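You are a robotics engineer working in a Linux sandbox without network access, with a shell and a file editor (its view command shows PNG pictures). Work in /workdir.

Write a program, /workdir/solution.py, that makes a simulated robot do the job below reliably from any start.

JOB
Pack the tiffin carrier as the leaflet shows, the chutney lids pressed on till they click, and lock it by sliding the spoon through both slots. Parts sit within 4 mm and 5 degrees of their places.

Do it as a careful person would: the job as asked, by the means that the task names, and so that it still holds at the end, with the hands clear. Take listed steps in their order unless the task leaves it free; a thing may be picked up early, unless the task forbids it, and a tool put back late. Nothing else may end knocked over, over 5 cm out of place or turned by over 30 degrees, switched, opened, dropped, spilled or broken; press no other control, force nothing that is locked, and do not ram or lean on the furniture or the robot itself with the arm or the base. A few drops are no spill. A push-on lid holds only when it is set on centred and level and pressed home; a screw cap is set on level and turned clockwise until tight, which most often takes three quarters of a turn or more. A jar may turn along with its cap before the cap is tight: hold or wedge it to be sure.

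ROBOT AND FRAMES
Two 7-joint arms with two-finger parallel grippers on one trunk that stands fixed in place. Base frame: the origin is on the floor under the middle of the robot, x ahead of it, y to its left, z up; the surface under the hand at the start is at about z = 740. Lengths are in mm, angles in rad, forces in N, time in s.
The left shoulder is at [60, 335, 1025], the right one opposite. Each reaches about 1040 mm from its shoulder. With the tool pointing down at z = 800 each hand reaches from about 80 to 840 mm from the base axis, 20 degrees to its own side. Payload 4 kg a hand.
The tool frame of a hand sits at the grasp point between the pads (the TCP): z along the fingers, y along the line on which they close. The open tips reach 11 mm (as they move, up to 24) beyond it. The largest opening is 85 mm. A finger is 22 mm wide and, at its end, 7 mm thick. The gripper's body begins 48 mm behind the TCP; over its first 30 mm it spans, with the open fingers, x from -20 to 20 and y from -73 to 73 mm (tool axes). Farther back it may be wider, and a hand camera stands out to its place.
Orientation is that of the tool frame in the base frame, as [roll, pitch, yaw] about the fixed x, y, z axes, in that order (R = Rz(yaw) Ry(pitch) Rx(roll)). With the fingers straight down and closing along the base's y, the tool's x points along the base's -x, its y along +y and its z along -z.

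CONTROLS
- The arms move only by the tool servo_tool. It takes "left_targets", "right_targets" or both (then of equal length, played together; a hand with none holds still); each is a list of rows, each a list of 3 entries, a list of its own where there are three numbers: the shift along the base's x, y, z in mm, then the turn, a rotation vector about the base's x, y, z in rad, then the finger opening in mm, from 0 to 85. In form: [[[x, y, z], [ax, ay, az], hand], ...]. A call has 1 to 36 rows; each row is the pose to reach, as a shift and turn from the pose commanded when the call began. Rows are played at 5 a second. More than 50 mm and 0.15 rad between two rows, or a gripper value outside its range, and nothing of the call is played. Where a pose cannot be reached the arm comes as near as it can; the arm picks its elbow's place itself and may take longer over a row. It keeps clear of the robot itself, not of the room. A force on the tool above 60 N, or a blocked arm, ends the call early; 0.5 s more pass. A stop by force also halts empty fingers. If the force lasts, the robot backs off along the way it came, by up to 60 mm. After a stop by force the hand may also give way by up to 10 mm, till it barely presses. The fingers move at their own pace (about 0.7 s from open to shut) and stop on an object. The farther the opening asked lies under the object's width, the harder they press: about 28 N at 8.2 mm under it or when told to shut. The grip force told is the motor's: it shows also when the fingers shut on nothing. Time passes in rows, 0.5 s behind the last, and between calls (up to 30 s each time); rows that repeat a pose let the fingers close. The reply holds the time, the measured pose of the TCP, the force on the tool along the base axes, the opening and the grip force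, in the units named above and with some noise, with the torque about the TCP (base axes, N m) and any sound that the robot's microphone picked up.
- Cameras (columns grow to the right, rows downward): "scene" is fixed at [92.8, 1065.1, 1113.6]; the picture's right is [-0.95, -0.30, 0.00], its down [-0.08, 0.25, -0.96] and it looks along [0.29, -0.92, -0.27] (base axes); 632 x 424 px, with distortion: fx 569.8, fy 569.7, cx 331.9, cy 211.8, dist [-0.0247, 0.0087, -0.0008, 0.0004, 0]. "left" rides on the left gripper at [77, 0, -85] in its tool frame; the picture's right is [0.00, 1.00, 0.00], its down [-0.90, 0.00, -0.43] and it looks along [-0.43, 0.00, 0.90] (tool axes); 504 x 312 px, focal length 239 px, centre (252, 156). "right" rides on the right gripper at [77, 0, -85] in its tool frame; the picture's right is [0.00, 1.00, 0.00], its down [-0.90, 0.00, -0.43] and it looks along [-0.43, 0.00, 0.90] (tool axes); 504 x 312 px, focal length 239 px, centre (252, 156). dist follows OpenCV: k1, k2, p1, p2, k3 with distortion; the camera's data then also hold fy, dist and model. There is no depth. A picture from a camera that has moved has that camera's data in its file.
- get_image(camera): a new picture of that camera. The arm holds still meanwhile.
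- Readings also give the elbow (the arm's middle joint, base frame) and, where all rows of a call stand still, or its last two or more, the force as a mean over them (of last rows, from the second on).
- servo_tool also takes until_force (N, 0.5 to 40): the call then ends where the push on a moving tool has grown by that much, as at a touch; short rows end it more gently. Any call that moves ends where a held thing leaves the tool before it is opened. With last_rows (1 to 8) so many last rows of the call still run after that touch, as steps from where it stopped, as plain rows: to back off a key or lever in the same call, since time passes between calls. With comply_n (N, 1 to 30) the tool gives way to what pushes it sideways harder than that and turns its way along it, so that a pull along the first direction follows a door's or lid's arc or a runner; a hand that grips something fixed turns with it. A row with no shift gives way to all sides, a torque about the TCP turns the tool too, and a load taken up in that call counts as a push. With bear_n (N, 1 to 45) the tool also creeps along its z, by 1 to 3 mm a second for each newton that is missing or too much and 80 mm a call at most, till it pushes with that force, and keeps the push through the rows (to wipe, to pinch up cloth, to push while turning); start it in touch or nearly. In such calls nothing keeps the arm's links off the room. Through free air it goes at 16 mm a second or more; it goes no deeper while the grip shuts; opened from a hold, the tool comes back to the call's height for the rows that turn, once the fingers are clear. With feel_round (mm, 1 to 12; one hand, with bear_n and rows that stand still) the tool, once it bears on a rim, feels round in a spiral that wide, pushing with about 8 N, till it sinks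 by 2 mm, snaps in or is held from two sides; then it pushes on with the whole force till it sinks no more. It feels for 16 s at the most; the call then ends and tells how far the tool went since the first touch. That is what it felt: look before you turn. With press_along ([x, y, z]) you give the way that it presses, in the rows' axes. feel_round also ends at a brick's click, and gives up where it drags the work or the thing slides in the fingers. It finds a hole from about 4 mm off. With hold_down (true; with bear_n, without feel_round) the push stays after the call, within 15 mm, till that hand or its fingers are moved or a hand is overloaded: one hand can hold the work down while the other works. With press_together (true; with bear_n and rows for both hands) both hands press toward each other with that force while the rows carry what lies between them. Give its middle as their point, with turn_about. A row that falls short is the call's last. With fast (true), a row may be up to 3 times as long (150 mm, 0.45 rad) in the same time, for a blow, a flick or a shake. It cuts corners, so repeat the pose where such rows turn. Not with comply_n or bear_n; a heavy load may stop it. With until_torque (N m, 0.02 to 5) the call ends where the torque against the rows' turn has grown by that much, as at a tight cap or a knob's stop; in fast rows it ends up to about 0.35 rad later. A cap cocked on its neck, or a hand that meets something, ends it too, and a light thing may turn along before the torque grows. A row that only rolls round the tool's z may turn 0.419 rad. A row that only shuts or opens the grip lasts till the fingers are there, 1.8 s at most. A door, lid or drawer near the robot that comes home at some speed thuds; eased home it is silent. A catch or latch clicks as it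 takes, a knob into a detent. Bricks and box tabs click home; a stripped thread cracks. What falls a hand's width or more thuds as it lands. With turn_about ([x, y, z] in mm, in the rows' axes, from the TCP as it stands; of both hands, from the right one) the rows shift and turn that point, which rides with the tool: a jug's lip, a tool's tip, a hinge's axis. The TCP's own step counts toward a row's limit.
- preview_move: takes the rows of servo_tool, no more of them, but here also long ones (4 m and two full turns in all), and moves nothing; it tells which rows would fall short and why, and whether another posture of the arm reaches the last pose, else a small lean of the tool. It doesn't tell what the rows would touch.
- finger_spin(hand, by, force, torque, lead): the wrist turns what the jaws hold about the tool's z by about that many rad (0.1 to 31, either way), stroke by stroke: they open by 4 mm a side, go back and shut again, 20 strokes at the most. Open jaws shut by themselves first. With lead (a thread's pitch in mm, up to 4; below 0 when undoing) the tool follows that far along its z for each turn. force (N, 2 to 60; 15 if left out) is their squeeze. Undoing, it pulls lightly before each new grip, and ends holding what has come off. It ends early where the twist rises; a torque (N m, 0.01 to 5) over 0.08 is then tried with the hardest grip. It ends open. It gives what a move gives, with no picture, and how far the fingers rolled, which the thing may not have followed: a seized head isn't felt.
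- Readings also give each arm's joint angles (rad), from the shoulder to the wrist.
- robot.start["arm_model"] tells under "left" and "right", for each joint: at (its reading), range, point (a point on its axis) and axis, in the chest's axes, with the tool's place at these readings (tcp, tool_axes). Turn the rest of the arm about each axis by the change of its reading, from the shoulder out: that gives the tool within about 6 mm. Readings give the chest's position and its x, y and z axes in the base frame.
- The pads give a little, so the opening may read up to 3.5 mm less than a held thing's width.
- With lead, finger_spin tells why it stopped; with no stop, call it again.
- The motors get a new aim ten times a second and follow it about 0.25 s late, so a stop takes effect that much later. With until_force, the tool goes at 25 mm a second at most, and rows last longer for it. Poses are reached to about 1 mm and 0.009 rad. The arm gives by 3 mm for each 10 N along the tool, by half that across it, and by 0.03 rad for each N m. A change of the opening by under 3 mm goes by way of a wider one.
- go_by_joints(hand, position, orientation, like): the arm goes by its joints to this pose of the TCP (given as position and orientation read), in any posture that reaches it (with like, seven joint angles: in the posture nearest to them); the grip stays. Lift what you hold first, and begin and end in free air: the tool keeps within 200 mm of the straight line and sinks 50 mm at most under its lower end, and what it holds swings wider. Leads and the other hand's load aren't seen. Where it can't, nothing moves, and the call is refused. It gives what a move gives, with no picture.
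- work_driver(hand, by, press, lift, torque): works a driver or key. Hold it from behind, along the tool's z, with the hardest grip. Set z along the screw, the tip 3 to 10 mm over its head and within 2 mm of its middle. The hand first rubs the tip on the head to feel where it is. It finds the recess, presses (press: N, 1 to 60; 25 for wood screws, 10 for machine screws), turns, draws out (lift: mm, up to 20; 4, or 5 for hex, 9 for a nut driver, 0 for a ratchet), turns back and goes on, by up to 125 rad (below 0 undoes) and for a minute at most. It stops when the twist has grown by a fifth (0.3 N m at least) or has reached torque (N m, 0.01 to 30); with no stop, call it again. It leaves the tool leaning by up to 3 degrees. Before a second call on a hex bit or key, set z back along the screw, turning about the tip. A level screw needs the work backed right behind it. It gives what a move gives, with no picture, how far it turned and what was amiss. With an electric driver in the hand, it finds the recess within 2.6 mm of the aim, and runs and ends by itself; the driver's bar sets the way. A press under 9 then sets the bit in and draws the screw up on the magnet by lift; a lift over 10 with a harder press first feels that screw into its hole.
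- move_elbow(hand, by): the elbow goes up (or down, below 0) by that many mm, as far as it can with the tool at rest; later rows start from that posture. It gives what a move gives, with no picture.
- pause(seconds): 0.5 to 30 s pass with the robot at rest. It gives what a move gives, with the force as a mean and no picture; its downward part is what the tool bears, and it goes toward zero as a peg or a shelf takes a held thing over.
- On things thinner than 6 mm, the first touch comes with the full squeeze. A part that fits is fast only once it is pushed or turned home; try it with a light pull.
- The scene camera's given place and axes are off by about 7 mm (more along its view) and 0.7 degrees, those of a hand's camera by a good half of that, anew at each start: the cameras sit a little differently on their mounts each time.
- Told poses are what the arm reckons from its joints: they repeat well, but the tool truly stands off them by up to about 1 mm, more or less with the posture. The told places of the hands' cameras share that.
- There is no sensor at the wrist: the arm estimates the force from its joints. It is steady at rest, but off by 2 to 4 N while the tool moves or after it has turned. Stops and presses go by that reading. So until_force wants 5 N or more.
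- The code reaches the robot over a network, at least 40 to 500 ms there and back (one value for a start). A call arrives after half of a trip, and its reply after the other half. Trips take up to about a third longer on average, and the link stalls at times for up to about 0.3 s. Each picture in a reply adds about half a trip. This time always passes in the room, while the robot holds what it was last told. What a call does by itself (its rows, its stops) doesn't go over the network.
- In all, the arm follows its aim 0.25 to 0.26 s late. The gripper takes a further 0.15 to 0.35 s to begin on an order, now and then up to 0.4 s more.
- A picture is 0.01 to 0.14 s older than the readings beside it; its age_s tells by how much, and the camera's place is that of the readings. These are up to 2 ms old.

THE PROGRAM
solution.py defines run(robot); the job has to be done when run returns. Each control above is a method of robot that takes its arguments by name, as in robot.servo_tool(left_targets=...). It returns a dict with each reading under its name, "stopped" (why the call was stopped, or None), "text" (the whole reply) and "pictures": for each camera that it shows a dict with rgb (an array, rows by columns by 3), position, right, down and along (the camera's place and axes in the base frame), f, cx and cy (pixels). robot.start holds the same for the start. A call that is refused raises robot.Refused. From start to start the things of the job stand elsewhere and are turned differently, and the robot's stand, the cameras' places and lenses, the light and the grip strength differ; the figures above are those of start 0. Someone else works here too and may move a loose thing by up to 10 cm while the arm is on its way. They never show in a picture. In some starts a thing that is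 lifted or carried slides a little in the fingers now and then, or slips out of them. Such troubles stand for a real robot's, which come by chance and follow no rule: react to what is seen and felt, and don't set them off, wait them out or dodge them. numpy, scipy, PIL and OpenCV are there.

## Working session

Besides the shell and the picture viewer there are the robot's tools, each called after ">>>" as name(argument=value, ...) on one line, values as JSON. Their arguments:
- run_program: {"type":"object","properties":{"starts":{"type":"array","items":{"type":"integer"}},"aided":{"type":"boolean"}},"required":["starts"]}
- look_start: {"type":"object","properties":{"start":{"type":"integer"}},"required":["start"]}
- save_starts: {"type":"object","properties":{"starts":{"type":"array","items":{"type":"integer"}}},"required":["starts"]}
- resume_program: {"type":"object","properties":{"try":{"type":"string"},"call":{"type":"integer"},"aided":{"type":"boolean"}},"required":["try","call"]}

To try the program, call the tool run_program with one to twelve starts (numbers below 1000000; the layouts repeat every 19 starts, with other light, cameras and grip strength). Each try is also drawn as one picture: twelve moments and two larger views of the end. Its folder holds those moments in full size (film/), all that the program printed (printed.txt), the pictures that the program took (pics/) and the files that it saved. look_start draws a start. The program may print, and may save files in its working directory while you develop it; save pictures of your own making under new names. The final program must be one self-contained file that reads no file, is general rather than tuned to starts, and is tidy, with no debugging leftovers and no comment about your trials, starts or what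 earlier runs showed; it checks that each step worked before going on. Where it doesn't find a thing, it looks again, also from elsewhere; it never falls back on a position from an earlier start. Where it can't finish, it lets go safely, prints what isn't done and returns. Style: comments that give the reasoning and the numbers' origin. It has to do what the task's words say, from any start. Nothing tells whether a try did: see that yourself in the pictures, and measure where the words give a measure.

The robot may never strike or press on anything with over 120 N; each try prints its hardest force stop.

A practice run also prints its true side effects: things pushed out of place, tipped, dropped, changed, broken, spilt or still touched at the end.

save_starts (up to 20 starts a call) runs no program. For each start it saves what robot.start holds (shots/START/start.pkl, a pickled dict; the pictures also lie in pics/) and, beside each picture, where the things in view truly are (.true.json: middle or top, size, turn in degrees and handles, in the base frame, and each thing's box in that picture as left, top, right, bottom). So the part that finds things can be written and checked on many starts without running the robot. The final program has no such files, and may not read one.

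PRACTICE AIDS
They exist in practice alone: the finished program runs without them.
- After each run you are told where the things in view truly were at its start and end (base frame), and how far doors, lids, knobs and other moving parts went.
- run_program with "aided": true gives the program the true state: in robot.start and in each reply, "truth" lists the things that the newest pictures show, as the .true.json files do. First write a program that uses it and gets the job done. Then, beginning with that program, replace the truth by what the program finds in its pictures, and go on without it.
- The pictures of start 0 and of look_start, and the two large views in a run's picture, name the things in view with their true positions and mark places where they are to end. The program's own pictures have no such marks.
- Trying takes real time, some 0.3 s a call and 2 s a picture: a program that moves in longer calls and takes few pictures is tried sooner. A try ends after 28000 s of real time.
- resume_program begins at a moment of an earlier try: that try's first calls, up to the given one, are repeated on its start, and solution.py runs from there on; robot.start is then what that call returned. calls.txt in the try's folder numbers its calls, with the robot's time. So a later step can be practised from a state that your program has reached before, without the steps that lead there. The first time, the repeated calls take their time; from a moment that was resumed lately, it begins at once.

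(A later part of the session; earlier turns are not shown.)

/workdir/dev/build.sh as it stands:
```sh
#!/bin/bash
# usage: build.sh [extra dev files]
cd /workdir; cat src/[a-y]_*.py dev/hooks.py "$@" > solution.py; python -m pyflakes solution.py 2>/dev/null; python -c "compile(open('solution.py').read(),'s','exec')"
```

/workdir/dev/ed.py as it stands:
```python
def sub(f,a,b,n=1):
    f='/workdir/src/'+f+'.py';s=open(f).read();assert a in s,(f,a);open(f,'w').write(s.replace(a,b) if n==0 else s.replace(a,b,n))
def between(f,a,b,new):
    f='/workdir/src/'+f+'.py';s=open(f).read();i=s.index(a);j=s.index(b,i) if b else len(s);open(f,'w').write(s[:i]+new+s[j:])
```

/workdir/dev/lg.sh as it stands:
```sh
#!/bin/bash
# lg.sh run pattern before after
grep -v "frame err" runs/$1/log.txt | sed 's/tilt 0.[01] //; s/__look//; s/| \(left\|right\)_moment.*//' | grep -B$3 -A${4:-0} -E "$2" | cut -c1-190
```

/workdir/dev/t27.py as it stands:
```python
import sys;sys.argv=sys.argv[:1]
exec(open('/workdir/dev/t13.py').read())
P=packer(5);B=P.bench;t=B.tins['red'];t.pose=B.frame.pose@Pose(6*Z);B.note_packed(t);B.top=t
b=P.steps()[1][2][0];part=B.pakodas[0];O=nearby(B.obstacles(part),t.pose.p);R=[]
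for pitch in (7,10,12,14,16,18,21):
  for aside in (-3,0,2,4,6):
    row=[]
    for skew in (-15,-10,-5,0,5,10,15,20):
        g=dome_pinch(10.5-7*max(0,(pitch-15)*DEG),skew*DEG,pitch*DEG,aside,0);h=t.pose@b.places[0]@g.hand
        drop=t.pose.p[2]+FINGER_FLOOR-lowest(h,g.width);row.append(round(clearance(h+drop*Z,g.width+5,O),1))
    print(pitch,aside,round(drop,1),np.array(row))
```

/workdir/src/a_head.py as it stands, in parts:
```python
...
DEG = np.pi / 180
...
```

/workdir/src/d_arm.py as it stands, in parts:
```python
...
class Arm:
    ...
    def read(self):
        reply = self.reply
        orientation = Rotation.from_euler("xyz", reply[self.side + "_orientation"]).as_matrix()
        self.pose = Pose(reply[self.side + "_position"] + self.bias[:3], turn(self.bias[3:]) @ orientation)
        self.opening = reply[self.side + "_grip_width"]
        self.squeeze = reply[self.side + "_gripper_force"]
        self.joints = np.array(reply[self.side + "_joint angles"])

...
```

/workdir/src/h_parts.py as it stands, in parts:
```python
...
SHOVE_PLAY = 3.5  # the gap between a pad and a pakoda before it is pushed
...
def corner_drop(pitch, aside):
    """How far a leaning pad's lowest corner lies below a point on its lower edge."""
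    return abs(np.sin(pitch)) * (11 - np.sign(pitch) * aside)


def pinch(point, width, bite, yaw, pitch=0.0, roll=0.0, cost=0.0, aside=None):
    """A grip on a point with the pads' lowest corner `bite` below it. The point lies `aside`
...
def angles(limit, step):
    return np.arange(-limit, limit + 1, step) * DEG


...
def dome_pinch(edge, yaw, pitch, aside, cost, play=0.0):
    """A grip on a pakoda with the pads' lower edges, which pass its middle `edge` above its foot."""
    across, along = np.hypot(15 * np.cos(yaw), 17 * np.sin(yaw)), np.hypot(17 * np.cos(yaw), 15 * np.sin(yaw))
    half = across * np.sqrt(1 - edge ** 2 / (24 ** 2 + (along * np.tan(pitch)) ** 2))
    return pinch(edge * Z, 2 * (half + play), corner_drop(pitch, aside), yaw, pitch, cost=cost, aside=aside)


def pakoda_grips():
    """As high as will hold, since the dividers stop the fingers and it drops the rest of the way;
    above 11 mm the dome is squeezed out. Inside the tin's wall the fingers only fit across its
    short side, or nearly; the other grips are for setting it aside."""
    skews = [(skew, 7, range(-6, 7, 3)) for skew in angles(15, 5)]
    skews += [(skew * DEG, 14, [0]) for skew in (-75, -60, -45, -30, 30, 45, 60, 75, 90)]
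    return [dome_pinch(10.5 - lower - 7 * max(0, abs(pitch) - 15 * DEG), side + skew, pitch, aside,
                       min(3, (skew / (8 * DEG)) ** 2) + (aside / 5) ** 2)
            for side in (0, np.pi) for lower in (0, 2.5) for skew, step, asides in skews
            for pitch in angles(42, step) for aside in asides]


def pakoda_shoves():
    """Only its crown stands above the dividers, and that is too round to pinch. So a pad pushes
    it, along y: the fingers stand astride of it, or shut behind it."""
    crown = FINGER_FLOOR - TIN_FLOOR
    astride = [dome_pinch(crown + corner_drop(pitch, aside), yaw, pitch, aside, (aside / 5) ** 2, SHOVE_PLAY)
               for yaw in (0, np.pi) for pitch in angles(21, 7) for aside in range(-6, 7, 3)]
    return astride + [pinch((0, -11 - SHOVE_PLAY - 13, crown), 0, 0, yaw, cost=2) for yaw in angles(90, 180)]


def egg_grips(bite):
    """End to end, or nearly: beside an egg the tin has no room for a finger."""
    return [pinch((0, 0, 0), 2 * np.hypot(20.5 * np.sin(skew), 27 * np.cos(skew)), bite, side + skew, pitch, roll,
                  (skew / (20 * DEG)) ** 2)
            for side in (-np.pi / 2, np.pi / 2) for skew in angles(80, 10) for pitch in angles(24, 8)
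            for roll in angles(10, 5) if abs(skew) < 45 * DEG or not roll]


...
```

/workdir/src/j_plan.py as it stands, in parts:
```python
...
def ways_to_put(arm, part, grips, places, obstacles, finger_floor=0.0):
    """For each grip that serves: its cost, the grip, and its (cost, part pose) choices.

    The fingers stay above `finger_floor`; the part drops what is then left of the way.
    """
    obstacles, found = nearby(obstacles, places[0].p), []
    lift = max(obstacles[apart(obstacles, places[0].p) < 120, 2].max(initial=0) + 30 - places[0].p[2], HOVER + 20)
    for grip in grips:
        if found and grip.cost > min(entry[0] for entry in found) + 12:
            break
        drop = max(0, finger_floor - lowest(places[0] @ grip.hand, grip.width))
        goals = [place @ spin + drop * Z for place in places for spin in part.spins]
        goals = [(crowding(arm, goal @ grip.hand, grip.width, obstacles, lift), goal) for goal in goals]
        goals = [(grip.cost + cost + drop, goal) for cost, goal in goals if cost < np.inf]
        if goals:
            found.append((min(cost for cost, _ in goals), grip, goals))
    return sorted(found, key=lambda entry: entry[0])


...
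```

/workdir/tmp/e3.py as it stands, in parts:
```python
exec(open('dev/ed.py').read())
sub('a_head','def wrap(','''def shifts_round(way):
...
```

```bash
cd /workdir && sed -i 's/skew\*DEG,pitch\*DEG,aside,0)/np.pi+skew*DEG,-pitch*DEG,-aside,0)/; s/(7,10,12,14,16,18,21)/(14,16,18,20,22)/; s/(-3,0,2,4,6)/(0,2,4,6)/' dev/t27.py; python dev/t27.py
```

```text
14 0 7.7 [0. 0. 0. 0. 0. 0. 0. 0.]
14 2 7.2 [0. 0. 0. 0. 0. 0. 0. 0.]
14 4 6.7 [0. 0. 0. 0. 0. 0. 0. 0.]
14 6 6.2 [0. 0. 0. 0. 0. 0. 0. 0.]
16 0 8.2 [0. 0. 0. 0. 0. 0. 0. 0.]
16 2 7.6 [0. 0. 0. 0. 0. 0. 0. 0.]
16 4 7.1 [0. 0. 0. 0. 0. 0. 0. 0.]
16 6 6.5 [0. 0. 0. 0. 0. 0. 0. 0.]
18 0 8.8 [1.2 0.  0.  0.  0.  0.  0.  0. ]
18 2 8.1 [0. 0. 0. 0. 0. 0. 0. 0.]
18 4 7.5 [0. 0. 0. 0. 0. 0. 0. 0.]
18 6 6.9 [0. 0. 0. 0. 0. 0. 0. 0.]
20 0 9.4 [1.7 3.9 0.9 0.  0.  0.  0.  0. ]
20 2 8.7 [1.3 2.1 0.  0.  0.  0.  0.  0. ]
20 4 8.0 [0.  0.3 0.  0.  0.  0.  0.  0. ]
20 6 7.3 [0. 0. 0. 0. 0. 0. 0. 0.]
22 0 10.0 [-3.9 -2.   1.   3.5  0.1  0.   0.   0. ]
22 2 9.2 [-2.3 -0.4  2.5  1.7  0.   0.   0.   0. ]
22 4 8.5 [-0.6  1.1  3.   0.   0.   0.   0.   0. ]
22 6 7.7 [0.  0.6 1.3 0.  0.  0.  0.  0. ]
```

```bash
cd /workdir && cat > tmp/e4.py <<'EOF'
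exec(open('dev/ed.py').read())
sub('h_parts','[(skew, 7, range(-6, 7, 3)) for skew','[(skew, 7.5, (-4, 0, 4)) for skew')
sub('h_parts','(skew * DEG, 14, [0])','(skew * DEG, 15, [0])')
sub('h_parts','for pitch in angles(42, step) for aside in asides]','for pitch in angles(45, step) for aside in asides if aside * pitch >= 0]')
between('h_parts','    astride = [','def egg_grips','''    astride = [dome_pinch(crown + corner_drop(pitch, aside), yaw, pitch, aside, (aside / 5) ** 2, SHOVE_PLAY)
               for yaw in (0, np.pi) for pitch in angles(22.5, 7.5) for aside in (-4, 0, 4)]
    behind = [pinch((0, -13 - SHOVE_PLAY, crown + corner_drop(pitch, 11)), 0, corner_drop(pitch, 11),
                    side * np.pi / 2, side * pitch, roll, 2, 11 * side)
              for side in (-1, 1) for pitch in angles(22.5, 7.5) for roll in angles(8, 8)]
    return astride + behind


''')
sub('j_plan','grip.cost + cost + drop, goal','grip.cost + cost + drop ** 2 / 8, goal')
EOF
python tmp/e4.py; export OMP_NUM_THREADS=1; (ONLY=pakoda,shove python dev/t13.py 0 > tmp/o1 2>&1 & ONLY=pakoda python dev/t13.py 3 > tmp/o2 2>&1; wait; cat tmp/o1 tmp/o2); dev/build.sh
```

```text
0 pakoda left  27.7 [15 22  0] drop 10.1 clear 12.0 2.0 dip 0 6.5s
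   shove [(6, 0), (8, 0), (6, 0), (5, 0)]
0 pakoda left  18.4 [180 -22   0] drop 10.1 clear 12.0 4.1 dip 0 5.9s
   shove [(6, 0), (8, 0), (5, 0), (6, 0)]
0 pakoda right  18.9 [180 -22   0] drop 10.1 clear 10.1 4.1 dip 0 5.6s
   shove [(6, 0), (8, 0), (6, 0), (5, 0)]
0 pakoda right  20.1 [  0 -22   0] drop 10.1 clear 9.1 4.1 dip 0 6.3s
   shove [(6, 0), (8, 0), (5, 0), (6, 0)]
0 pakoda left  9.6 [180   0   0] drop 5.0 clear 5.7 3.9 dip 0 8.3s
   shove [(5, 0), (5, 0), (7, 30), (7, 30)]
0 pakoda left  14.2 [0 0 0] drop 5.0 clear 2.7 3.9 dip 0 10.2s
   shove [(5, 0), (5, 0), (7, 30), (7, 30)]
3 fra 0/-0, red 0/-0, yel 1/0, gre 1/0, tif 1/0, spo 1/0, pak 1/1, pak 0/-6, pak 1/3, pak 1/-0, pak 1/-1, pak 1/2, egg 2/-2, egg 1/-0, gre 1/0, red 1/-0 30
3 pakoda left  18.6 [180 -22   0] drop 10.1 clear 12.0 4.1 dip 0 4.1s
3 pakoda left  18.5 [  0 -22   0] drop 10.1 clear 12.0 4.1 dip 0 3.9s
3 pakoda left  20.3 [175 -22   0] drop 8.6 clear 11.8 2.4 dip 0 4.0s
3 pakoda left RELAY 0.3 [0 0 0] drop -8.0 clear 12.0 12.0 dip 0 8.6s
3 pakoda left  18.3 [180 -22   0] drop 10.1 clear 12.0 4.1 dip 0 8.6s
3 pakoda left  13.9 [10  0  0] drop 5.0 clear 3.8 3.9 dip 0 5.5s
3 pakoda left  14.2 [0 0 0] drop 5.0 clear 2.7 3.9 dip 0 6.2s
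```

```bash
cd /workdir && cat > tmp/e4.py <<'EOF'
exec(open('dev/ed.py').read())
between('h_parts','    behind = [','    return astride','''    behind = [pinch((0, -13 - SHOVE_PLAY, crown + corner_drop(pitch, aside)), 0, corner_drop(pitch, aside),
                    yaw, pitch, roll, 2, aside)
              for yaw, aside in ((np.pi / 2, -11), (-np.pi / 2, 11)) for pitch in angles(8, 4) for roll in angles(8, 4)]
''')
EOF
python tmp/e4.py; export OMP_NUM_THREADS=1; ONLY=shove python dev/t13.py 0; dev/build.sh; cp -r src tmp/src_012
```

```text
   shove [(6, 0), None, None, (8, 0)]
   shove [(6, 0), None, (7, 23), (7, 23)]
   shove [(7, 0), None, (7, 23), (7, 23)]
   shove [(7, 0), None, (7, 23), (7, 23)]
   shove [(5, 0), None, (7, 30), (7, 30)]
   shove [(5, 0), None, (7, 30), (7, 30)]
```

>>> run_program(starts=[38,39,40,41,42,43,44,45], aided=true)

```text
start 38: the program ran to its end; ended at 1685 s after 825 calls; force stops 0; side effects: tiffin pakoda broken; picture: runs/012_start38/film.png
truly, at the start (base frame, mm): tiffin frame middle [383.0, 121.0, 845.0], turned 9.0 degrees; red-banded tin middle [474.0, 320.0, 772.0], turned -90.0 degrees; yellow-banded tin middle [324.0, 490.0, 772.0], turned -90.0 degrees; green-banded tin middle [324.0, 320.0, 772.0], turned -90.0 degrees; fried pakoda middle [249.0, 191.0, 752.0], turned -59.0 degrees; fried pakoda middle [220.0, -120.0, 752.0], turned 81.0 degrees; fried pakoda middle [570.0, -154.0, 752.0], turned -3.0 degrees; fried pakoda middle [313.0, -73.0, 756.0], turned 120.0 degrees; fried pakoda middle [257.0, 86.0, 752.0], turned 91.0 degrees; fried pakoda middle [271.0, -16.0, 756.0], turned -101.0 degrees; hard-boiled egg middle [526.0, -372.0, 760.0], turned 33.0 degrees; hard-boiled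 egg middle [247.0, -362.0, 760.0], turned -73.0 degrees; mint chutney pot middle [433.0, -24.0, 760.0], turned -147.0 degrees; tomato chutney pot middle [437.0, -107.0, 760.0], turned -90.0 degrees; tiffin lid middle [474.0, 490.0, 755.0], turned -90.0 degrees; locking spoon middle [501.0, -143.0, 757.0], turned -90.0 degrees
truly, at the end (base frame, mm): tiffin frame middle [383.0, 121.0, 845.0], turned 9.0 degrees; red-banded tin middle [384.0, 123.0, 774.0], turned -171.0 degrees; yellow-banded tin middle [384.0, 122.0, 826.0], turned -170.0 degrees; green-banded tin middle [321.0, 316.0, 772.0], turned -94.0 degrees; hard-boiled egg middle [360.0, 117.0, 824.0], turned -77.0 degrees; hard-boiled egg middle [408.0, 126.0, 824.0], turned -78.0 degrees; mint chutney pot middle [433.0, -24.0, 760.0], turned -147.0 degrees; tomato chutney pot middle [437.0, -107.0, 760.0], turned -90.0 degrees; tiffin lid middle [474.0, 490.0, 755.0], turned -90.0 degrees; locking spoon middle [501.0, -143.0, 757.0], turned -90.0 degrees; green pot lid middle [393.0, -349.0, 745.0], turned 120.0 degrees; red pot lid middle [442.0, -180.0, 749.0], turned -90.0 degrees; folded yellow t-shirt middle [433.0, -609.0, 770.0], turned -89.0 degrees; folded yellow t-shirt middle [437.0, -605.0, 750.0], turned -91.0 degrees; red tray middle [399.0, 405.0, 746.0], turned -90.0 degrees
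the pakoda slipped out of the fingers
the fingers did not close on the pakoda
the pakoda slipped out of the fingers
the right hand did not get there: it fell short
the right hand did not get there: it fell short
the right hand did not get there: it fell short
the right hand did not get there: it fell short
the right hand did not get there: it fell short
the right hand did not get there: it fell short
Not done: green tin on it, chutney pots in it, lid on the green pot, lid on the red pot, tiffin lid on top, spoon through the slots, spoon pushed home
sim 1684.8 real 2363 pics 132

start 39: the program ran to its end; ended at 1794 s after 780 calls; force stops 0; side effects: none; picture: runs/012_start39/film.png
truly, at the start (base frame, mm): tiffin frame middle [488.0, 157.0, 845.0], turned -94.0 degrees; red-banded tin middle [524.0, 370.0, 772.0], turned -90.0 degrees; yellow-banded tin middle [374.0, 540.0, 772.0], turned -90.0 degrees; green-banded tin middle [374.0, 370.0, 772.0], turned -90.0 degrees; fried pakoda middle [341.0, 17.0, 756.0], turned -90.0 degrees; fried pakoda middle [400.0, -297.0, 752.0], turned 21.0 degrees; fried pakoda middle [277.0, 68.0, 752.0], turned 155.0 degrees; fried pakoda middle [369.0, -135.0, 756.0], turned -8.0 degrees; fried pakoda middle [312.0, 133.0, 752.0], turned 143.0 degrees; fried pakoda middle [274.0, -111.0, 752.0], turned -172.0 degrees; hard-boiled egg middle [416.0, -60.0, 764.0], turned -61.0 degrees; hard-boiled egg middle [667.0, -259.0, 760.0], turned 170.0 degrees; mint chutney pot middle [613.0, -131.0, 756.0], turned -123.0 degrees; tomato chutney pot middle [419.0, 17.0, 760.0], turned 115.0 degrees; tiffin lid middle [524.0, 540.0, 755.0], turned -90.0 degrees; locking spoon middle [551.0, -93.0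, 757.0], turned -90.0 degrees
truly, at the end (base frame, mm): tiffin frame middle [481.0, 152.0, 845.0], turned -93.0 degrees; red-banded tin middle [479.0, 151.0, 774.0], turned -93.0 degrees; yellow-banded tin middle [374.0, 540.0, 772.0], turned -90.0 degrees; green-banded tin middle [374.0, 370.0, 772.0], turned -90.0 degrees; fried pakoda middle [341.0, 17.0, 756.0], turned -90.0 degrees; fried pakoda middle [455.0, 110.0, 764.0], turned -131.0 degrees; fried pakoda middle [459.0, 189.0, 764.0], turned 112.0 degrees; fried pakoda middle [369.0, -135.0, 756.0], turned -8.0 degrees; fried pakoda middle [500.0, 189.0, 764.0], turned 62.0 degrees; fried pakoda middle [497.0, 114.0, 764.0], turned 116.0 degrees; hard-boiled egg middle [416.0, -60.0, 764.0], turned -61.0 degrees; hard-boiled egg middle [667.0, -259.0, 760.0], turned 170.0 degrees; mint chutney pot middle [613.0, -131.0, 756.0], turned -123.0 degrees; tomato chutney pot middle [419.0, 17.0, 760.0], turned 115.0 degrees; tiffin lid middle [524.0, 540.0, 755.0], turned -90.0 degrees; locking spoon middle [551.0, -93.0, 757.0], turned -90.0 degrees
a pakoda is not in its place
a pakoda is not in its place
a pakoda is not in its place
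a pakoda is not in its place
a pakoda is not in its place
a pakoda is not in its place
a pakoda is not in its place
a pakoda is not in its place
a pakoda is not in its place
a pakoda is not in its place
the frame is not where it was
the frame is not where it was
Not done: pakodas in it, yellow tin on it, eggs in it, green tin on it, chutney pots in it, lid on the green pot, lid on the red pot, tiffin lid on top, spoon through the slots, spoon pushed home
sim 1793.7 real 2495 pics 141

start 40: the program ran to its end; ended at 1590 s after 764 calls; force stops 0; side effects: none; picture: runs/012_start40/film.png
truly, at the start (base frame, mm): tiffin frame middle [459.0, 270.0, 845.0], turned -90.0 degrees; red-banded tin middle [505.0, 463.0, 772.0], turned -89.0 degrees; yellow-banded tin middle [352.0, 631.0, 772.0], turned -89.0 degrees; green-banded tin middle [355.0, 461.0, 772.0], turned -89.0 degrees; fried pakoda middle [251.0, 144.0, 752.0], turned -54.0 degrees; fried pakoda middle [305.0, -199.0, 752.0], turned 94.0 degrees; fried pakoda middle [572.0, 281.0, 752.0], turned 157.0 degrees; fried pakoda middle [322.0, 324.0, 752.0], turned 113.0 degrees; fried pakoda middle [403.0, 57.0, 756.0], turned 178.0 degrees; fried pakoda middle [349.0, 7.0, 756.0], turned 155.0 degrees; hard-boiled egg middle [574.0, -172.0, 760.0], turned -166.0 degrees; hard-boiled egg middle [480.0, 43.0, 764.0], turned -137.0 degrees; mint chutney pot middle [273.0, 31.0, 756.0], turned -116.0 degrees; tomato chutney pot middle [308.0, 242.0, 756.0], turned 20.0 degrees; tiffin lid middle [502.0, 633.0, 755.0], turned -89.0 degrees; locking spoon middle [551.0, 6.0, 757.0], turned -90.0 degrees
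truly, at the end (base frame, mm): tiffin frame middle [459.0, 270.0, 845.0], turned -90.0 degrees; red-banded tin middle [460.0, 268.0, 774.0], turned -89.0 degrees; yellow-banded tin middle [459.0, 268.0, 826.0], turned -90.0 degrees; green-banded tin middle [352.0, 462.0, 772.0], turned -89.0 degrees; hard-boiled egg middle [461.0, 244.0, 824.0], turned 0.0 degrees; hard-boiled egg middle [459.0, 296.0, 824.0], turned 4.0 degrees; mint chutney pot middle [273.0, 31.0, 756.0], turned -116.0 degrees; tomato chutney pot middle [308.0, 242.0, 756.0], turned 20.0 degrees; tiffin lid middle [502.0, 633.0, 755.0], turned -89.0 degrees; locking spoon middle [551.0, 6.0, 757.0], turned -90.0 degrees; green pot lid middle [425.0, -185.0, 745.0], turned 99.0 degrees; red pot lid middle [492.0, -30.0, 749.0], turned -90.0 degrees; folded yellow t-shirt middle [483.0, -459.0, 770.0], turned -89.0 degrees; folded yellow t-shirt middle [487.0, -455.0, 750.0], turned -91.0 degrees
the pakoda is not where it was
the frame is not where it was
the right hand did not get there: it fell short
the left hand did not get there: it fell short
the left hand did not get there: it fell short
the left hand did not get there: it fell short
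the left hand did not get there: it fell short
Not done: green tin on it, chutney pots in it, lid on the green pot, lid on the red pot, tiffin lid on top, spoon through the slots, spoon pushed home
The hands may not be clear: the left hand did not get there: it fell short
sim 1589.9 real 2277 pics 121

start 41: the program ran to its end; ended at 1447 s after 727 calls; force stops 0; side effects: none; picture: runs/012_start41/film.png
truly, at the start (base frame, mm): tiffin frame middle [513.0, 226.0, 845.0], turned -101.0 degrees; red-banded tin middle [574.0, 420.0, 772.0], turned -90.0 degrees; yellow-banded tin middle [424.0, 590.0, 772.0], turned -90.0 degrees; green-banded tin middle [424.0, 420.0, 772.0], turned -90.0 degrees; fried pakoda middle [370.0, 259.0, 752.0], turned 160.0 degrees; fried pakoda middle [321.0, -115.0, 752.0], turned -12.0 degrees; fried pakoda middle [328.0, 52.0, 752.0], turned 143.0 degrees; fried pakoda middle [657.0, -38.0, 752.0], turned 22.0 degrees; fried pakoda middle [453.0, 7.0, 756.0], turned 178.0 degrees; fried pakoda middle [457.0, 78.0, 756.0], turned 155.0 degrees; hard-boiled egg middle [573.0, -263.0, 760.0], turned -128.0 degrees; hard-boiled egg middle [401.0, -135.0, 764.0], turned -102.0 degrees; mint chutney pot middle [368.0, 167.0, 756.0], turned 130.0 degrees; tomato chutney pot middle [537.0, -7.0, 760.0], turned -90.0 degrees; tiffin lid middle [574.0, 590.0, 755.0], turned -90.0 degrees; locking spoon middle [601.0, -44.0, 757.0], turned -90.0 degrees
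truly, at the end (base frame, mm): tiffin frame middle [510.0, 236.0, 845.0], turned -108.0 degrees; red-banded tin middle [508.0, 235.0, 774.0], turned -108.0 degrees; yellow-banded tin middle [510.0, 236.0, 826.0], turned -108.0 degrees; green-banded tin middle [512.0, 237.0, 878.0], turned -108.0 degrees; mint chutney pot middle [368.0, 166.0, 756.0], turned 129.0 degrees; tomato chutney pot middle [537.0, -7.0, 760.0], turned -90.0 degrees; tiffin lid middle [574.0, 590.0, 755.0], turned -90.0 degrees; locking spoon middle [601.0, -44.0, 757.0], turned -90.0 degrees; green pot lid middle [457.0, -252.0, 745.0], turned 132.0 degrees; red pot lid middle [542.0, -80.0, 749.0], turned -90.0 degrees; folded yellow t-shirt middle [533.0, -509.0, 770.0], turned -89.0 degrees; red tray middle [499.0, 505.0, 746.0], turned -90.0 degrees; folded yellow t-shirt middle [537.0, -505.0, 750.0], turned -91.0 degrees
the left hand did not get there: it fell short
the left hand did not get there: it fell short
the left hand did not get there: it fell short
the left hand did not get there: it fell short
the frame is not where it was
the frame is not where it was
Not done: chutney pots in it, lid on the green pot, lid on the red pot, tiffin lid on top, spoon through the slots, spoon pushed home
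sim 1446.5 real 2192 pics 119

start 42: the program ran to its end; ended at 1736 s after 762 calls; force stops 0; side effects: none; picture: runs/012_start42/film.png
truly, at the start (base frame, mm): tiffin frame middle [420.0, 116.0, 845.0], turned -91.0 degrees; red-banded tin middle [470.0, 310.0, 772.0], turned -90.0 degrees; yellow-banded tin middle [319.0, 479.0, 772.0], turned -90.0 degrees; green-banded tin middle [320.0, 309.0, 772.0], turned -90.0 degrees; fried pakoda middle [223.0, 112.0, 752.0], turned 20.0 degrees; fried pakoda middle [369.0, -364.0, 752.0], turned -179.0 degrees; fried pakoda middle [235.0, 172.0, 752.0], turned 166.0 degrees; fried pakoda middle [541.0, 27.0, 752.0], turned -108.0 degrees; fried pakoda middle [280.0, 90.0, 752.0], turned -91.0 degrees; fried pakoda middle [578.0, -139.0, 752.0], turned -12.0 degrees; hard-boiled egg middle [229.0, -263.0, 760.0], turned -66.0 degrees; hard-boiled egg middle [445.0, -344.0, 760.0], turned -8.0 degrees; mint chutney pot middle [577.0, -214.0, 756.0], turned -55.0 degrees; tomato chutney pot middle [223.0, -107.0, 756.0], turned -163.0 degrees; tiffin lid middle [469.0, 480.0, 755.0], turned -90.0 degrees; locking spoon middle [501.0, -143.0, 757.0], turned -90.0 degrees
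truly, at the end (base frame, mm): tiffin frame middle [406.0, 94.0, 845.0], turned -64.0 degrees; red-banded tin middle [408.0, 94.0, 774.0], turned -64.0 degrees; yellow-banded tin middle [319.0, 479.0, 772.0], turned -90.0 degrees; green-banded tin middle [320.0, 309.0, 772.0], turned -90.0 degrees; fried pakoda middle [223.0, 112.0, 752.0], turned 20.0 degrees; fried pakoda middle [409.0, 49.0, 764.0], turned -99.0 degrees; fried pakoda middle [443.0, 64.0, 764.0], turned 159.0 degrees; fried pakoda middle [411.0, 130.0, 764.0], turned -83.0 degrees; fried pakoda middle [380.0, 115.0, 764.0], turned 149.0 degrees; fried pakoda middle [578.0, -139.0, 752.0], turned -12.0 degrees; hard-boiled egg middle [229.0, -263.0, 760.0], turned -66.0 degrees; hard-boiled egg middle [445.0, -344.0, 760.0], turned -8.0 degrees; mint chutney pot middle [577.0, -214.0, 756.0], turned -55.0 degrees; tomato chutney pot middle [223.0, -107.0, 756.0], turned -163.0 degrees; tiffin lid middle [469.0, 480.0, 755.0], turned -90.0 degrees; locking spoon middle [501.0, -143.0, 757.0], turned -90.0 degrees
the pakoda slipped out of the fingers
a pakoda is not in its place
a pakoda is not in its place
a pakoda is not in its place
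a pakoda is not in its place
a pakoda is not in its place
the frame is not where it was
no way to grip and place the pakoda
a pakoda is not in its place
Not done: pakodas in it, yellow tin on it, eggs in it, green tin on it, chutney pots in it, lid on the green pot, lid on the red pot, tiffin lid on top, spoon through the slots, spoon pushed home
sim 1736.4 real 2397 pics 128

start 43: the program ran to its end; ended at 1475 s after 813 calls; force stops 0; side effects: none; picture: runs/012_start43/film.png
truly, at the start (base frame, mm): tiffin frame middle [573.0, 219.0, 845.0], turned -94.0 degrees; red-banded tin middle [574.0, 420.0, 772.0], turned -90.0 degrees; yellow-banded tin middle [424.0, 590.0, 772.0], turned -90.0 degrees; green-banded tin middle [424.0, 420.0, 772.0], turned -90.0 degrees; fried pakoda middle [402.0, 212.0, 752.0], turned -150.0 degrees; fried pakoda middle [471.0, -241.0, 752.0], turned 123.0 degrees; fried pakoda middle [383.0, 65.0, 756.0], turned -16.0 degrees; fried pakoda middle [476.0, -87.0, 756.0], turned 6.0 degrees; fried pakoda middle [331.0, 282.0, 752.0], turned 103.0 degrees; fried pakoda middle [465.0, 8.0, 756.0], turned 160.0 degrees; hard-boiled egg middle [679.0, -54.0, 760.0], turned -57.0 degrees; hard-boiled egg middle [361.0, -261.0, 760.0], turned 45.0 degrees; mint chutney pot middle [525.0, 78.0, 760.0], turned 146.0 degrees; tomato chutney pot middle [542.0, -239.0, 756.0], turned -2.0 degrees; tiffin lid middle [574.0, 590.0, 755.0], turned -90.0 degrees; locking spoon middle [601.0, -43.0, 757.0], turned -90.0 degrees
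truly, at the end (base frame, mm): tiffin frame middle [573.0, 219.0, 845.0], turned -94.0 degrees; red-banded tin middle [573.0, 218.0, 774.0], turned -93.0 degrees; yellow-banded tin middle [573.0, 217.0, 826.0], turned -95.0 degrees; green-banded tin middle [424.0, 420.0, 772.0], turned -90.0 degrees; hard-boiled egg middle [572.0, 188.0, 824.0], turned -2.0 degrees; mint chutney pot middle [525.0, 78.0, 760.0], turned 146.0 degrees; tomato chutney pot middle [542.0, -239.0, 756.0], turned -2.0 degrees; tiffin lid middle [574.0, 590.0, 755.0], turned -90.0 degrees; locking spoon middle [601.0, -43.0, 757.0], turned -90.0 degrees; green pot lid middle [542.0, -153.0, 749.0], turned -90.0 degrees; red pot lid middle [542.0, -80.0, 749.0], turned -90.0 degrees; folded yellow t-shirt middle [533.0, -509.0, 770.0], turned -89.0 degrees; red tray middle [499.0, 505.0, 746.0], turned -90.0 degrees; folded yellow t-shirt middle [537.0, -505.0, 750.0], turned -91.0 degrees
the frame is not where it was
the frame is not where it was
the frame is not where it was
the frame is not where it was
neither hand can look there
neither hand can look there
Not done: eggs in it, green tin on it, chutney pots in it, lid on the green pot, lid on the red pot, tiffin lid on top, spoon through the slots, spoon pushed home
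sim 1474.7 real 2199 pics 136

start 44: the program ran to its end; ended at 1585 s after 748 calls; force stops 0; side effects: none; picture: runs/012_start44/film.png
truly, at the start (base frame, mm): tiffin frame middle [558.0, 176.0, 845.0], turned -95.0 degrees; red-banded tin middle [598.0, 365.0, 772.0], turned -91.0 degrees; yellow-banded tin middle [450.0, 537.0, 772.0], turned -91.0 degrees; green-banded tin middle [448.0, 367.0, 772.0], turned -91.0 degrees; fried pakoda middle [676.0, 178.0, 752.0], turned -8.0 degrees; fried pakoda middle [419.0, -6.0, 756.0], turned 71.0 degrees; fried pakoda middle [404.0, 91.0, 752.0], turned 84.0 degrees; fried pakoda middle [585.0, -68.0, 756.0], turned 48.0 degrees; fried pakoda middle [418.0, 222.0, 752.0], turned -138.0 degrees; fried pakoda middle [726.0, -138.0, 752.0], turned 78.0 degrees; hard-boiled egg middle [510.0, -185.0, 764.0], turned 99.0 degrees; hard-boiled egg middle [413.0, -268.0, 760.0], turned -117.0 degrees; mint chutney pot middle [356.0, -116.0, 756.0], turned 18.0 degrees; tomato chutney pot middle [504.0, -303.0, 756.0], turned -10.0 degrees; tiffin lid middle [600.0, 535.0, 755.0], turned -91.0 degrees; locking spoon middle [651.0, -93.0, 757.0], turned -90.0 degrees
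truly, at the end (base frame, mm): tiffin frame middle [558.0, 176.0, 845.0], turned -95.0 degrees; red-banded tin middle [558.0, 177.0, 774.0], turned -95.0 degrees; yellow-banded tin middle [450.0, 537.0, 772.0], turned -91.0 degrees; green-banded tin middle [448.0, 367.0, 772.0], turned -91.0 degrees; fried pakoda middle [539.0, 216.0, 764.0], turned 108.0 degrees; fried pakoda middle [531.0, 135.0, 787.0], turned 164.0 degrees; fried pakoda middle [530.0, 144.0, 764.0], turned -118.0 degrees; fried pakoda middle [583.0, 211.0, 764.0], turned -127.0 degrees; fried pakoda middle [601.0, 172.0, 762.0], turned 138.0 degrees; hard-boiled egg middle [510.0, -185.0, 764.0], turned 99.0 degrees; hard-boiled egg middle [413.0, -268.0, 760.0], turned -117.0 degrees; mint chutney pot middle [356.0, -116.0, 756.0], turned 18.0 degrees; tomato chutney pot middle [504.0, -303.0, 756.0], turned -10.0 degrees; tiffin lid middle [600.0, 535.0, 755.0], turned -91.0 degrees; locking spoon middle [651.0, -93.0, 757.0], turned -90.0 degrees; green pot lid middle [592.0, -203.0, 749.0], turned -90.0 degrees
the pakoda is not where it was
the pakoda slipped out of the fingers
no pakoda is to be seen
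the pakoda slipped out of the fingers
the pakoda slipped out of the fingers
no pakoda is to be seen
no pakoda is to be seen
no pakoda is to be seen
no pakoda is to be seen
no pakoda is to be seen
no pakoda is to be seen
Not done: pakodas in it, yellow tin on it, eggs in it, green tin on it, chutney pots in it, lid on the green pot, lid on the red pot, tiffin lid on top, spoon through the slots, spoon pushed home
sim 1584.5 real 2295 pics 137

start 45: the program ran to its end; ended at 1113 s after 542 calls; force stops 0; side effects: none; picture: runs/012_start45/film.png
truly, at the start (base frame, mm): tiffin frame middle [463.0, 227.0, 845.0], turned -90.0 degrees; red-banded tin middle [524.0, 420.0, 772.0], turned -90.0 degrees; yellow-banded tin middle [374.0, 590.0, 772.0], turned -90.0 degrees; green-banded tin middle [374.0, 420.0, 772.0], turned -90.0 degrees; fried pakoda middle [575.0, 173.0, 752.0], turned -53.0 degrees; fried pakoda middle [259.0, 278.0, 752.0], turned 140.0 degrees; fried pakoda middle [400.0, -247.0, 752.0], turned 110.0 degrees; fried pakoda middle [441.0, 0.0, 756.0], turned 122.0 degrees; fried pakoda middle [346.0, 232.0, 752.0], turned -70.0 degrees; fried pakoda middle [344.0, -304.0, 752.0], turned -84.0 degrees; hard-boiled egg middle [345.0, -142.0, 764.0], turned -90.0 degrees; hard-boiled egg middle [363.0, -66.0, 764.0], turned -116.0 degrees; mint chutney pot middle [274.0, 23.0, 756.0], turned -136.0 degrees; tomato chutney pot middle [280.0, 197.0, 756.0], turned -165.0 degrees; tiffin lid middle [524.0, 590.0, 755.0], turned -90.0 degrees; locking spoon middle [551.0, -44.0, 757.0], turned -90.0 degrees
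truly, at the end (base frame, mm): tiffin frame middle [463.0, 227.0, 845.0], turned -90.0 degrees; red-banded tin middle [464.0, 227.0, 774.0], turned -89.0 degrees; yellow-banded tin middle [374.0, 590.0, 772.0], turned -90.0 degrees; green-banded tin middle [374.0, 420.0, 772.0], turned -90.0 degrees; fried pakoda middle [575.0, 173.0, 752.0], turned -53.0 degrees; fried pakoda middle [487.0, 190.0, 764.0], turned -45.0 degrees; fried pakoda middle [399.0, -246.0, 752.0], turned 111.0 degrees; fried pakoda middle [484.0, 265.0, 764.0], turned 60.0 degrees; fried pakoda middle [346.0, 232.0, 752.0], turned -70.0 degrees; fried pakoda middle [344.0, -304.0, 752.0], turned -78.0 degrees; hard-boiled egg middle [345.0, -142.0, 764.0], turned -90.0 degrees; hard-boiled egg middle [363.0, -66.0, 764.0], turned -116.0 degrees; mint chutney pot middle [274.0, 23.0, 756.0], turned -136.0 degrees; tomato chutney pot middle [280.0, 197.0, 756.0], turned -165.0 degrees; tiffin lid middle [524.0, 590.0, 755.0], turned -90.0 degrees; locking spoon middle [551.0, -44.0, 757.0], turned -90.0 degrees
the right hand did not get there: it fell short
a pakoda is not in its place
the frame is not where it was
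the frame is not where it was
the frame is not where it was
the right hand did not get there: it fell short
a pakoda is not in its place
the frame is not where it was
Not done: pakodas in it, yellow tin on it, eggs in it, green tin on it, chutney pots in it, lid on the green pot, lid on the red pot, tiffin lid on top, spoon through the slots, spoon pushed home
sim 1112.8 real 1743 pics 97
```

```bash
cd /workdir; for s in 38 40 41 45; do echo == $s; dev/lg.sh 012_start$s "fell short" 4 0 | head -7; done; for s in 38 39 40 41 42 43 44 45; do echo == $s; grep REL runs/012_start$s/log.txt | grep "red tin" | tail -1 | cut -d' ' -f1,2,9- | cut -c1-260; done
```

```text
== 38
1395s c680   feel_to left 0.3 [-0.1 -0.1  0.3] z 796.5 F [-1.9, -0.6, -0.6]
1396s c681   grip -4.3 -> 4.0 36.6 F [-0.8, -0.2, -2.1]
1399s c684 look v113_r_check_load [257.7 319.3 846.4] [-90   0   0] w 4.0 q3 -0.0
1399s c684   held green tin 0.32 moved [ 0.8 -0.2 -0.2] err [ 0.3 -0.2 -0.1] yaw 0.6 ttilt 0 dip 0.6
1404s c687 PRINT the right hand did not get there: it fell short
1409s c691 PRINT the right hand did not get there: it fell short
--
== 40
1425s c693 look v111_l_overview [ 423.3  304.9 1095.1] [180   0   0] w 84.9 q3 -0.0
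1436s c700 look v112_r_overview [ 466.9  -14.8 1070.1] [-180  -25    0] w 85.2 q3 -0.1
1440s c703 look v113_r_overview [ 467.2 -295.2 1070.1] [180 -26   0] w 85.2 q3 0.2
1444s c706 look v114_r_overview [ 422.3 -145.2 1095.2] [180   0   0] w 85.2 q3 0.1
1476s c710 PRINT the right hand did not get there: it fell short
--
1505s c727 ELBOW [ 0.1  0.2  0.9  1.5 -0.1  1.6  0.2]
== 41
1272s c634 STOP stopped in row 4 (left hand): the force on the tool changed by as much as was asked; the commanded pose now lies on the row's line, as far along as the tool got
1272s c634   feel_to left 23.3 [-2.2 -1.9 23.1] z 906.3 F [-2.3, -3.0, 4.2]
1275s c637 look v104_l_check_load [536.3 272.2 909. ] [71  1 14] w 45.2 q3 -0.4
1275s c637   held green pot 0.38 moved [-0.   0.  -0.1] err [-0.3 -2.7 -0.2] yaw -0.1 ttilt 15 dip 13.4
1280s c640 PRINT the left hand did not get there: it fell short
1286s c644 PRINT the left hand did not get there: it fell short
1291s c648 PRINT the left hand did not get there: it fell short
== 45
363s c186 look v034_r_look_at [573.  140.1 870.9] [-90 -26   0] w 85.3 q3 -0.2
363s c186   sight pakoda 0.79 [575.  174.3 740. ] yaw -50.4 moved [ 2.   2.1 -0. ] [-0. -0.  7.] err [ 0.   1.3 -0. ] yaw 2.6 ttilt 0 dip -0.0
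363s c186 INSPECTED pakoda err [ 0.   1.3 -0. ] yaw 2.6 ttilt 0 dip -0.0
363s c186 PLAN pakoda right direct 18.9 [ -5 -22   0] goal [440.9 266.2 760.6] 0.0s real 601
370s c190 PRINT the right hand did not get there: it fell short
--
893s c441 look v079_r_look_at [570.3 155.7 879.9] [-152  -14   -7] w 85.3 q3 0.0
== 38
1135s c529 -171.0 0 (4.5,1.4 14d t0|4.4,2.6 16) (-0.6,1.3 4d t0|-0.7,0.9 6) (-0.5,1.6 -0d t0|-1.1,1.3 1) (1.6,1.0 0d t0|1.3,3.5 4) (-0.4,0.8 -2d t0|-0.3,0.0 -1) (0.3,-1.3 2d t0|2.0,-0.5 1)
== 39
1600s c694 -97.0 0 (1.8,0.1 -1d t0|0.0,0.0 0) (1.0,3.1 5d t0|-8.1,1.7 3) (0.5,0.0 -5d t0|-7.1,5.4 -1) (-0.6,1.9 -6d t0|-6.7,-0.2 1)
== 40
1008s c473 -90.0 0 (1.0,1.2 -1d t0|1.0,1.6 -2) (1.0,-1.2 -8d t0|2.0,1.9 -4) (-1.6,2.7 5d t0|0.6,4.5 9) (4.1,-1.7 -18d t0|4.6,-0.0 -16) (2.0,-2.0 3d t0|1.8,-0.1 7) (2.0,0.0 3d t0|1.6,0.2 2)
== 41
905s c431 -101.0 0 (1.6,-0.5 3d t0|2.2,-0.3 3) (0.6,1.5 -1d t0|0.9,1.8 1) (-0.0,-1.1 1d t0|0.3,-0.6 5) (0.4,1.9 5d t0|-0.8,2.1 11) (1.0,1.0 2d t0|1.5,0.9 8) (0.1,0.8 2d t0|0.3,1.0 3)
== 42
1644s c721 -91.0 0 (1.9,2.2 4d t0|-7.5,6.9 3) (2.2,-0.0 1d t0|2.8,1.2 -3) (0.4,-0.1 -7d t0|1.0,3.5 -1) (-0.1,2.4 0d t0|9.4,4.8 2)
== 43
832s c448 -93.0 0 (1.9,3.0 -1d t0|2.0,2.8 1) (-0.3,0.5 -2d t0|-0.5,1.6 0) (0.4,1.5 -5d t0|0.9,1.8 -2) (-2.7,2.5 -4d t0|-1.4,2.3 -5) (1.0,-0.2 3d t0|1.2,0.6 6) (1.0,-1.2 3d t0|1.8,-0.3 8)
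== 44
1572s c743 -95.0 0 (0.5,1.1 3d t0|1.6,0.3 6) (0.8,1.0 -2d t0|2.1,1.3 -0) (0.4,0.7 -7d t0|-1.3,1.4 -6) (6.9,2.0 -71d t80|13.9,1.3 -90) (-0.3,1.2 -37d t159|1.5,-0.3 166)
== 45
1048s c511 -89.0 0 (0.6,0.7 14d t0|0.0,0.0 0) (-0.1,0.9 -1d t0|-1.4,1.6 -34)
```

```bash
cd /workdir && for s in 41 43; do echo == $s; grep -E "REL red|NUDGED pak|PLAN pak|PRINT" runs/012_start$s/log.txt | sed -E 's/REL red tin \[[^]]*\] [-0-9.]* 0/REL/; s/ t0//g; s/goal.*//' | cut -d' ' -f1,3- | cut -c1-210; done
```

```text
== 41
213s REL
226s PLAN pakoda left direct 18.3 [ -5 -22   0] 
279s REL (1.6,-0.5 2d|1.7,-0.2 -2)
292s PLAN pakoda right direct 18.7 [  0 -22   0] 
353s REL (2.5,-0.9 3d|1.8,-0.7 4) (-0.1,2.3 -1d|0.6,2.9 -2)
384s NUDGED pakoda [-4.8  7.2  0. ] -0.1 [ -2 -23   0] 5.7
393s REL (2.5,-0.9 3d|2.3,-0.2 3) (0.6,1.5 -1d|0.1,1.9 1)
417s NUDGED pakoda [ 1.9 -4.6  0. ] -0.0 [-173    8    4] 6.1
426s REL (2.5,-0.9 3d|2.3,-0.2 0) (0.6,1.5 -1d|0.3,1.7 -1)
449s NUDGED pakoda [ 2.1 -4.7  0. ] -0.0 [-171    8    4] 6.7
458s REL (2.5,-0.9 3d|2.3,-0.4 -1) (0.6,1.5 -1d|0.5,1.7 -4)
480s NUDGED pakoda [ 2.5 -4.7  0. ] 0.1 [-167    8    4] 8.2
489s REL (2.5,-0.9 3d|2.1,-0.4 4) (0.6,1.5 -1d|0.6,1.7 -5)
502s PLAN pakoda left direct 20.8 [180 -22   0] 
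546s REL (2.5,-0.9 3d|1.9,-0.3 2) (0.6,1.5 -1d|0.4,1.8 -5) (-0.0,-1.1 1d|0.6,-1.0 -4)
560s PLAN pakoda left direct 19.3 [-175  -22    0] 
608s REL (2.5,-0.9 3d|2.1,-0.8 1) (-0.2,0.9 -1d|0.3,1.8 2) (0.9,-1.4 1d|0.9,-0.3 5) (-0.4,1.3 4d|-0.5,2.7 5)
633s NUDGED pakoda [-4.6  4.5  0. ] -0.1 [171 -22   0] 7.4
642s REL (2.5,-0.9 3d|2.1,-1.1 6) (-0.2,0.9 -1d|0.3,1.8 1) (0.9,-1.4 1d|0.7,-0.5 6) (-0.4,1.3 4d|-0.3,2.6 2)
667s NUDGED pakoda [-4.9  4.4  0. ] -0.1 [177 -22   0] 7.6
676s REL (2.5,-0.9 2d|1.9,-0.8 4) (-0.2,0.9 -1d|0.3,1.8 0) (0.9,-1.4 1d|1.1,-0.4 1) (0.3,0.5 5d|-0.4,2.0 6)
686s PLAN pakoda left direct 14.9 [0 0 0] 
740s REL (2.5,-0.9 2d|2.2,-0.2 3) (-0.2,0.9 -1d|0.8,1.7 5) (0.9,-1.4 1d|0.3,-0.6 4) (0.3,0.5 5d|-0.5,2.4 8) (2.2,0.2 2d|1.6,0.9 10)
769s NUDGED pakoda [-4.9  3.8  0. ] 0.1 [171 -22   0] 8.8
778s REL (1.6,-0.5 2d|2.4,-1.0 2) (-0.1,2.3 -1d|0.2,1.8 2) (-0.0,-1.1 1d|0.6,-0.9 5) (0.4,1.9 4d|-0.4,1.9 5) (1.0,1.0 2d|1.6,0.7 -1)
789s PLAN pakoda left direct 18.3 [-165    0    0] 
842s REL (1.6,-0.5 2d|2.1,-0.0 6) (-0.1,2.3 -1d|0.7,1.9 -1) (-0.0,-1.1 1d|0.4,-0.7 7) (0.4,1.9 4d|-0.6,1.8 8) (1.0,1.0 2d|1.7,0.9 3) (-0.5,3.8 2d|-0.3,4.6 7)
865s NUDGED pakoda [-0.2 -8.5  0. ] 0.3 [-177    8    0] 6.6
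874s REL (1.6,-0.5 3d|2.2,-0.2 5) (0.6,1.5 -1d|0.7,1.8 4) (-0.0,-1.1 1d|0.2,-0.6 3) (-0.4,1.3 5d|-0.4,2.1 10) (1.2,0.0 2d|1.8,0.9 5) (-0.3,2.8 2d|-0.0,4.0 5)
897s NUDGED pakoda [-1.6 -7.5  0. ] 0.3 [176   0   0] 5.0
905s REL (1.6,-0.5 3d|2.2,-0.3 3) (0.6,1.5 -1d|0.9,1.8 1) (-0.0,-1.1 1d|0.3,-0.6 5) (0.4,1.9 5d|-0.8,2.1 11) (1.0,1.0 2d|1.5,0.9 8) (0.1,0.8 2d|0.3,1.0 3)
1280s PRINT the left hand did not get there: it fell short
1286s PRINT the left hand did not get there: it fell short
1291s PRINT the left hand did not get there: it fell short
1296s PRINT the left hand did not get there: it fell short
1380s PRINT the frame is not where it was
1439s PRINT the frame is not where it was
1439s PRINT Not done: chutney pots in it, lid on the green pot, lid on the red pot, tiffin lid on top, spoon through the slots, spoon pushed home
== 43
198s REL
212s PLAN pakoda left direct 19.0 [  0 -22   0] 
252s REL (2.2,2.5 0d|2.7,3.1 2)
278s NUDGED pakoda [ 4.5 -4.5  0. ] 0.1 [-161    8    0] 11.4
286s REL (2.2,2.5 0d|2.6,3.3 -0)
308s NUDGED pakoda [ 5. -4.  0.] 0.1 [-155    8   -4] 13.2
316s REL (1.8,1.6 0d|2.4,3.4 -2)
341s NUDGED pakoda [ 5.9 -4.4  0. ] -0.1 [29 -8  8] 15.3
348s REL (1.8,1.6 0d|2.6,3.2 0)
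359s PLAN pakoda left direct 19.2 [  0 -22   0] 
398s REL (1.8,1.6 0d|2.7,3.4 0) (-0.3,2.6 -1d|0.2,3.1 3)
418s NUDGED pakoda [-5.2  3.9  0. ] 0.1 [ -6 -23   0] 6.6
425s REL (1.8,2.3 -1d|2.2,3.1 0) (0.3,2.5 -2d|0.3,3.3 -2)
445s NUDGED pakoda [-5.2  4.5  0. ] -0.1 [ -4 -23   0] 4.8
452s REL (1.8,2.3 -1d|2.6,3.1 2) (-0.3,3.4 -2d|0.1,3.2 1)
472s NUDGED pakoda [-5.5  3.9  0. ] -0.0 [ -4 -23   0] 6.1
479s REL (1.8,2.3 -1d|2.2,2.9 2) (0.0,1.2 -2d|-0.4,1.3 3)
488s PLAN pakoda left direct 21.0 [175 -22   0] 
532s REL (1.8,2.3 -1d|2.4,3.0 1) (0.0,1.2 -2d|-0.5,1.1 -0) (-0.1,1.3 -5d|0.6,1.8 -4)
542s PLAN pakoda left direct 27.5 [165  22   0] 
587s REL (1.8,2.3 -1d|2.4,3.1 1) (0.0,1.2 -2d|-0.1,1.0 0) (-0.1,1.3 -5d|0.6,1.9 -3) (-1.9,2.3 -4d|-1.4,3.0 -1)
614s NUDGED pakoda [ 5.3 -3.6  0. ] -0.2 [  6 -23   0] 18.2
622s REL (2.8,2.5 -1d|2.3,2.8 -0) (-0.3,0.5 -3d|-1.1,1.6 1) (1.3,1.0 -6d|0.6,1.8 -3) (-1.9,3.0 -4d|-1.9,3.2 0)
643s NUDGED pakoda [ 4.5 -4.1  0. ] 0.0 [ -4 -23   0] 18.9
651s REL (1.9,3.0 -1d|2.2,2.9 -1) (-0.3,0.5 -3d|-0.9,1.6 1) (0.4,1.5 -5d|0.7,2.0 -2) (-1.9,3.0 -4d|-2.0,3.0 2)
673s NUDGED pakoda [ 4.9 -3.9  0. ] -0.0 [ -4 -23   0] 21.1
681s REL (1.9,3.0 -1d|2.3,3.0 -3) (-0.3,0.5 -2d|-0.8,1.6 2) (0.4,1.5 -5d|0.3,2.0 -8) (-2.7,2.5 -4d|-2.4,2.9 -3)
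691s PLAN pakoda left direct 7.5 [0 0 0] 
739s REL (1.9,3.0 -1d|1.9,2.8 3) (-0.3,0.5 -2d|-0.3,1.5 2) (0.4,1.5 -5d|0.9,1.7 -4) (-2.7,2.5 -4d|-1.7,2.0 -5) (0.9,0.8 3d|1.2,0.6 4)
750s PLAN pakoda left RELAY 3.9 [90  0  0] 
789s PLAN pakoda left direct 7.5 [180   0   0] 
832s REL (1.9,3.0 -1d|2.0,2.8 1) (-0.3,0.5 -2d|-0.5,1.6 0) (0.4,1.5 -5d|0.9,1.8 -2) (-2.7,2.5 -4d|-1.4,2.3 -5) (1.0,-0.2 3d|1.2,0.6 6) (1.0,-1.2 3d|1.8,-0.3 8)
1183s PRINT the frame is not where it was
1242s PRINT the frame is not where it was
1301s PRINT the frame is not where it was
1359s PRINT the frame is not where it was
1394s PRINT neither hand can look there
1451s PRINT neither hand can look there
1451s PRINT Not done: eggs in it, green tin on it, chutney pots in it, lid on the green pot, lid on the red pot, tiffin lid on top, spoon through the slots, spoon pushed home
```

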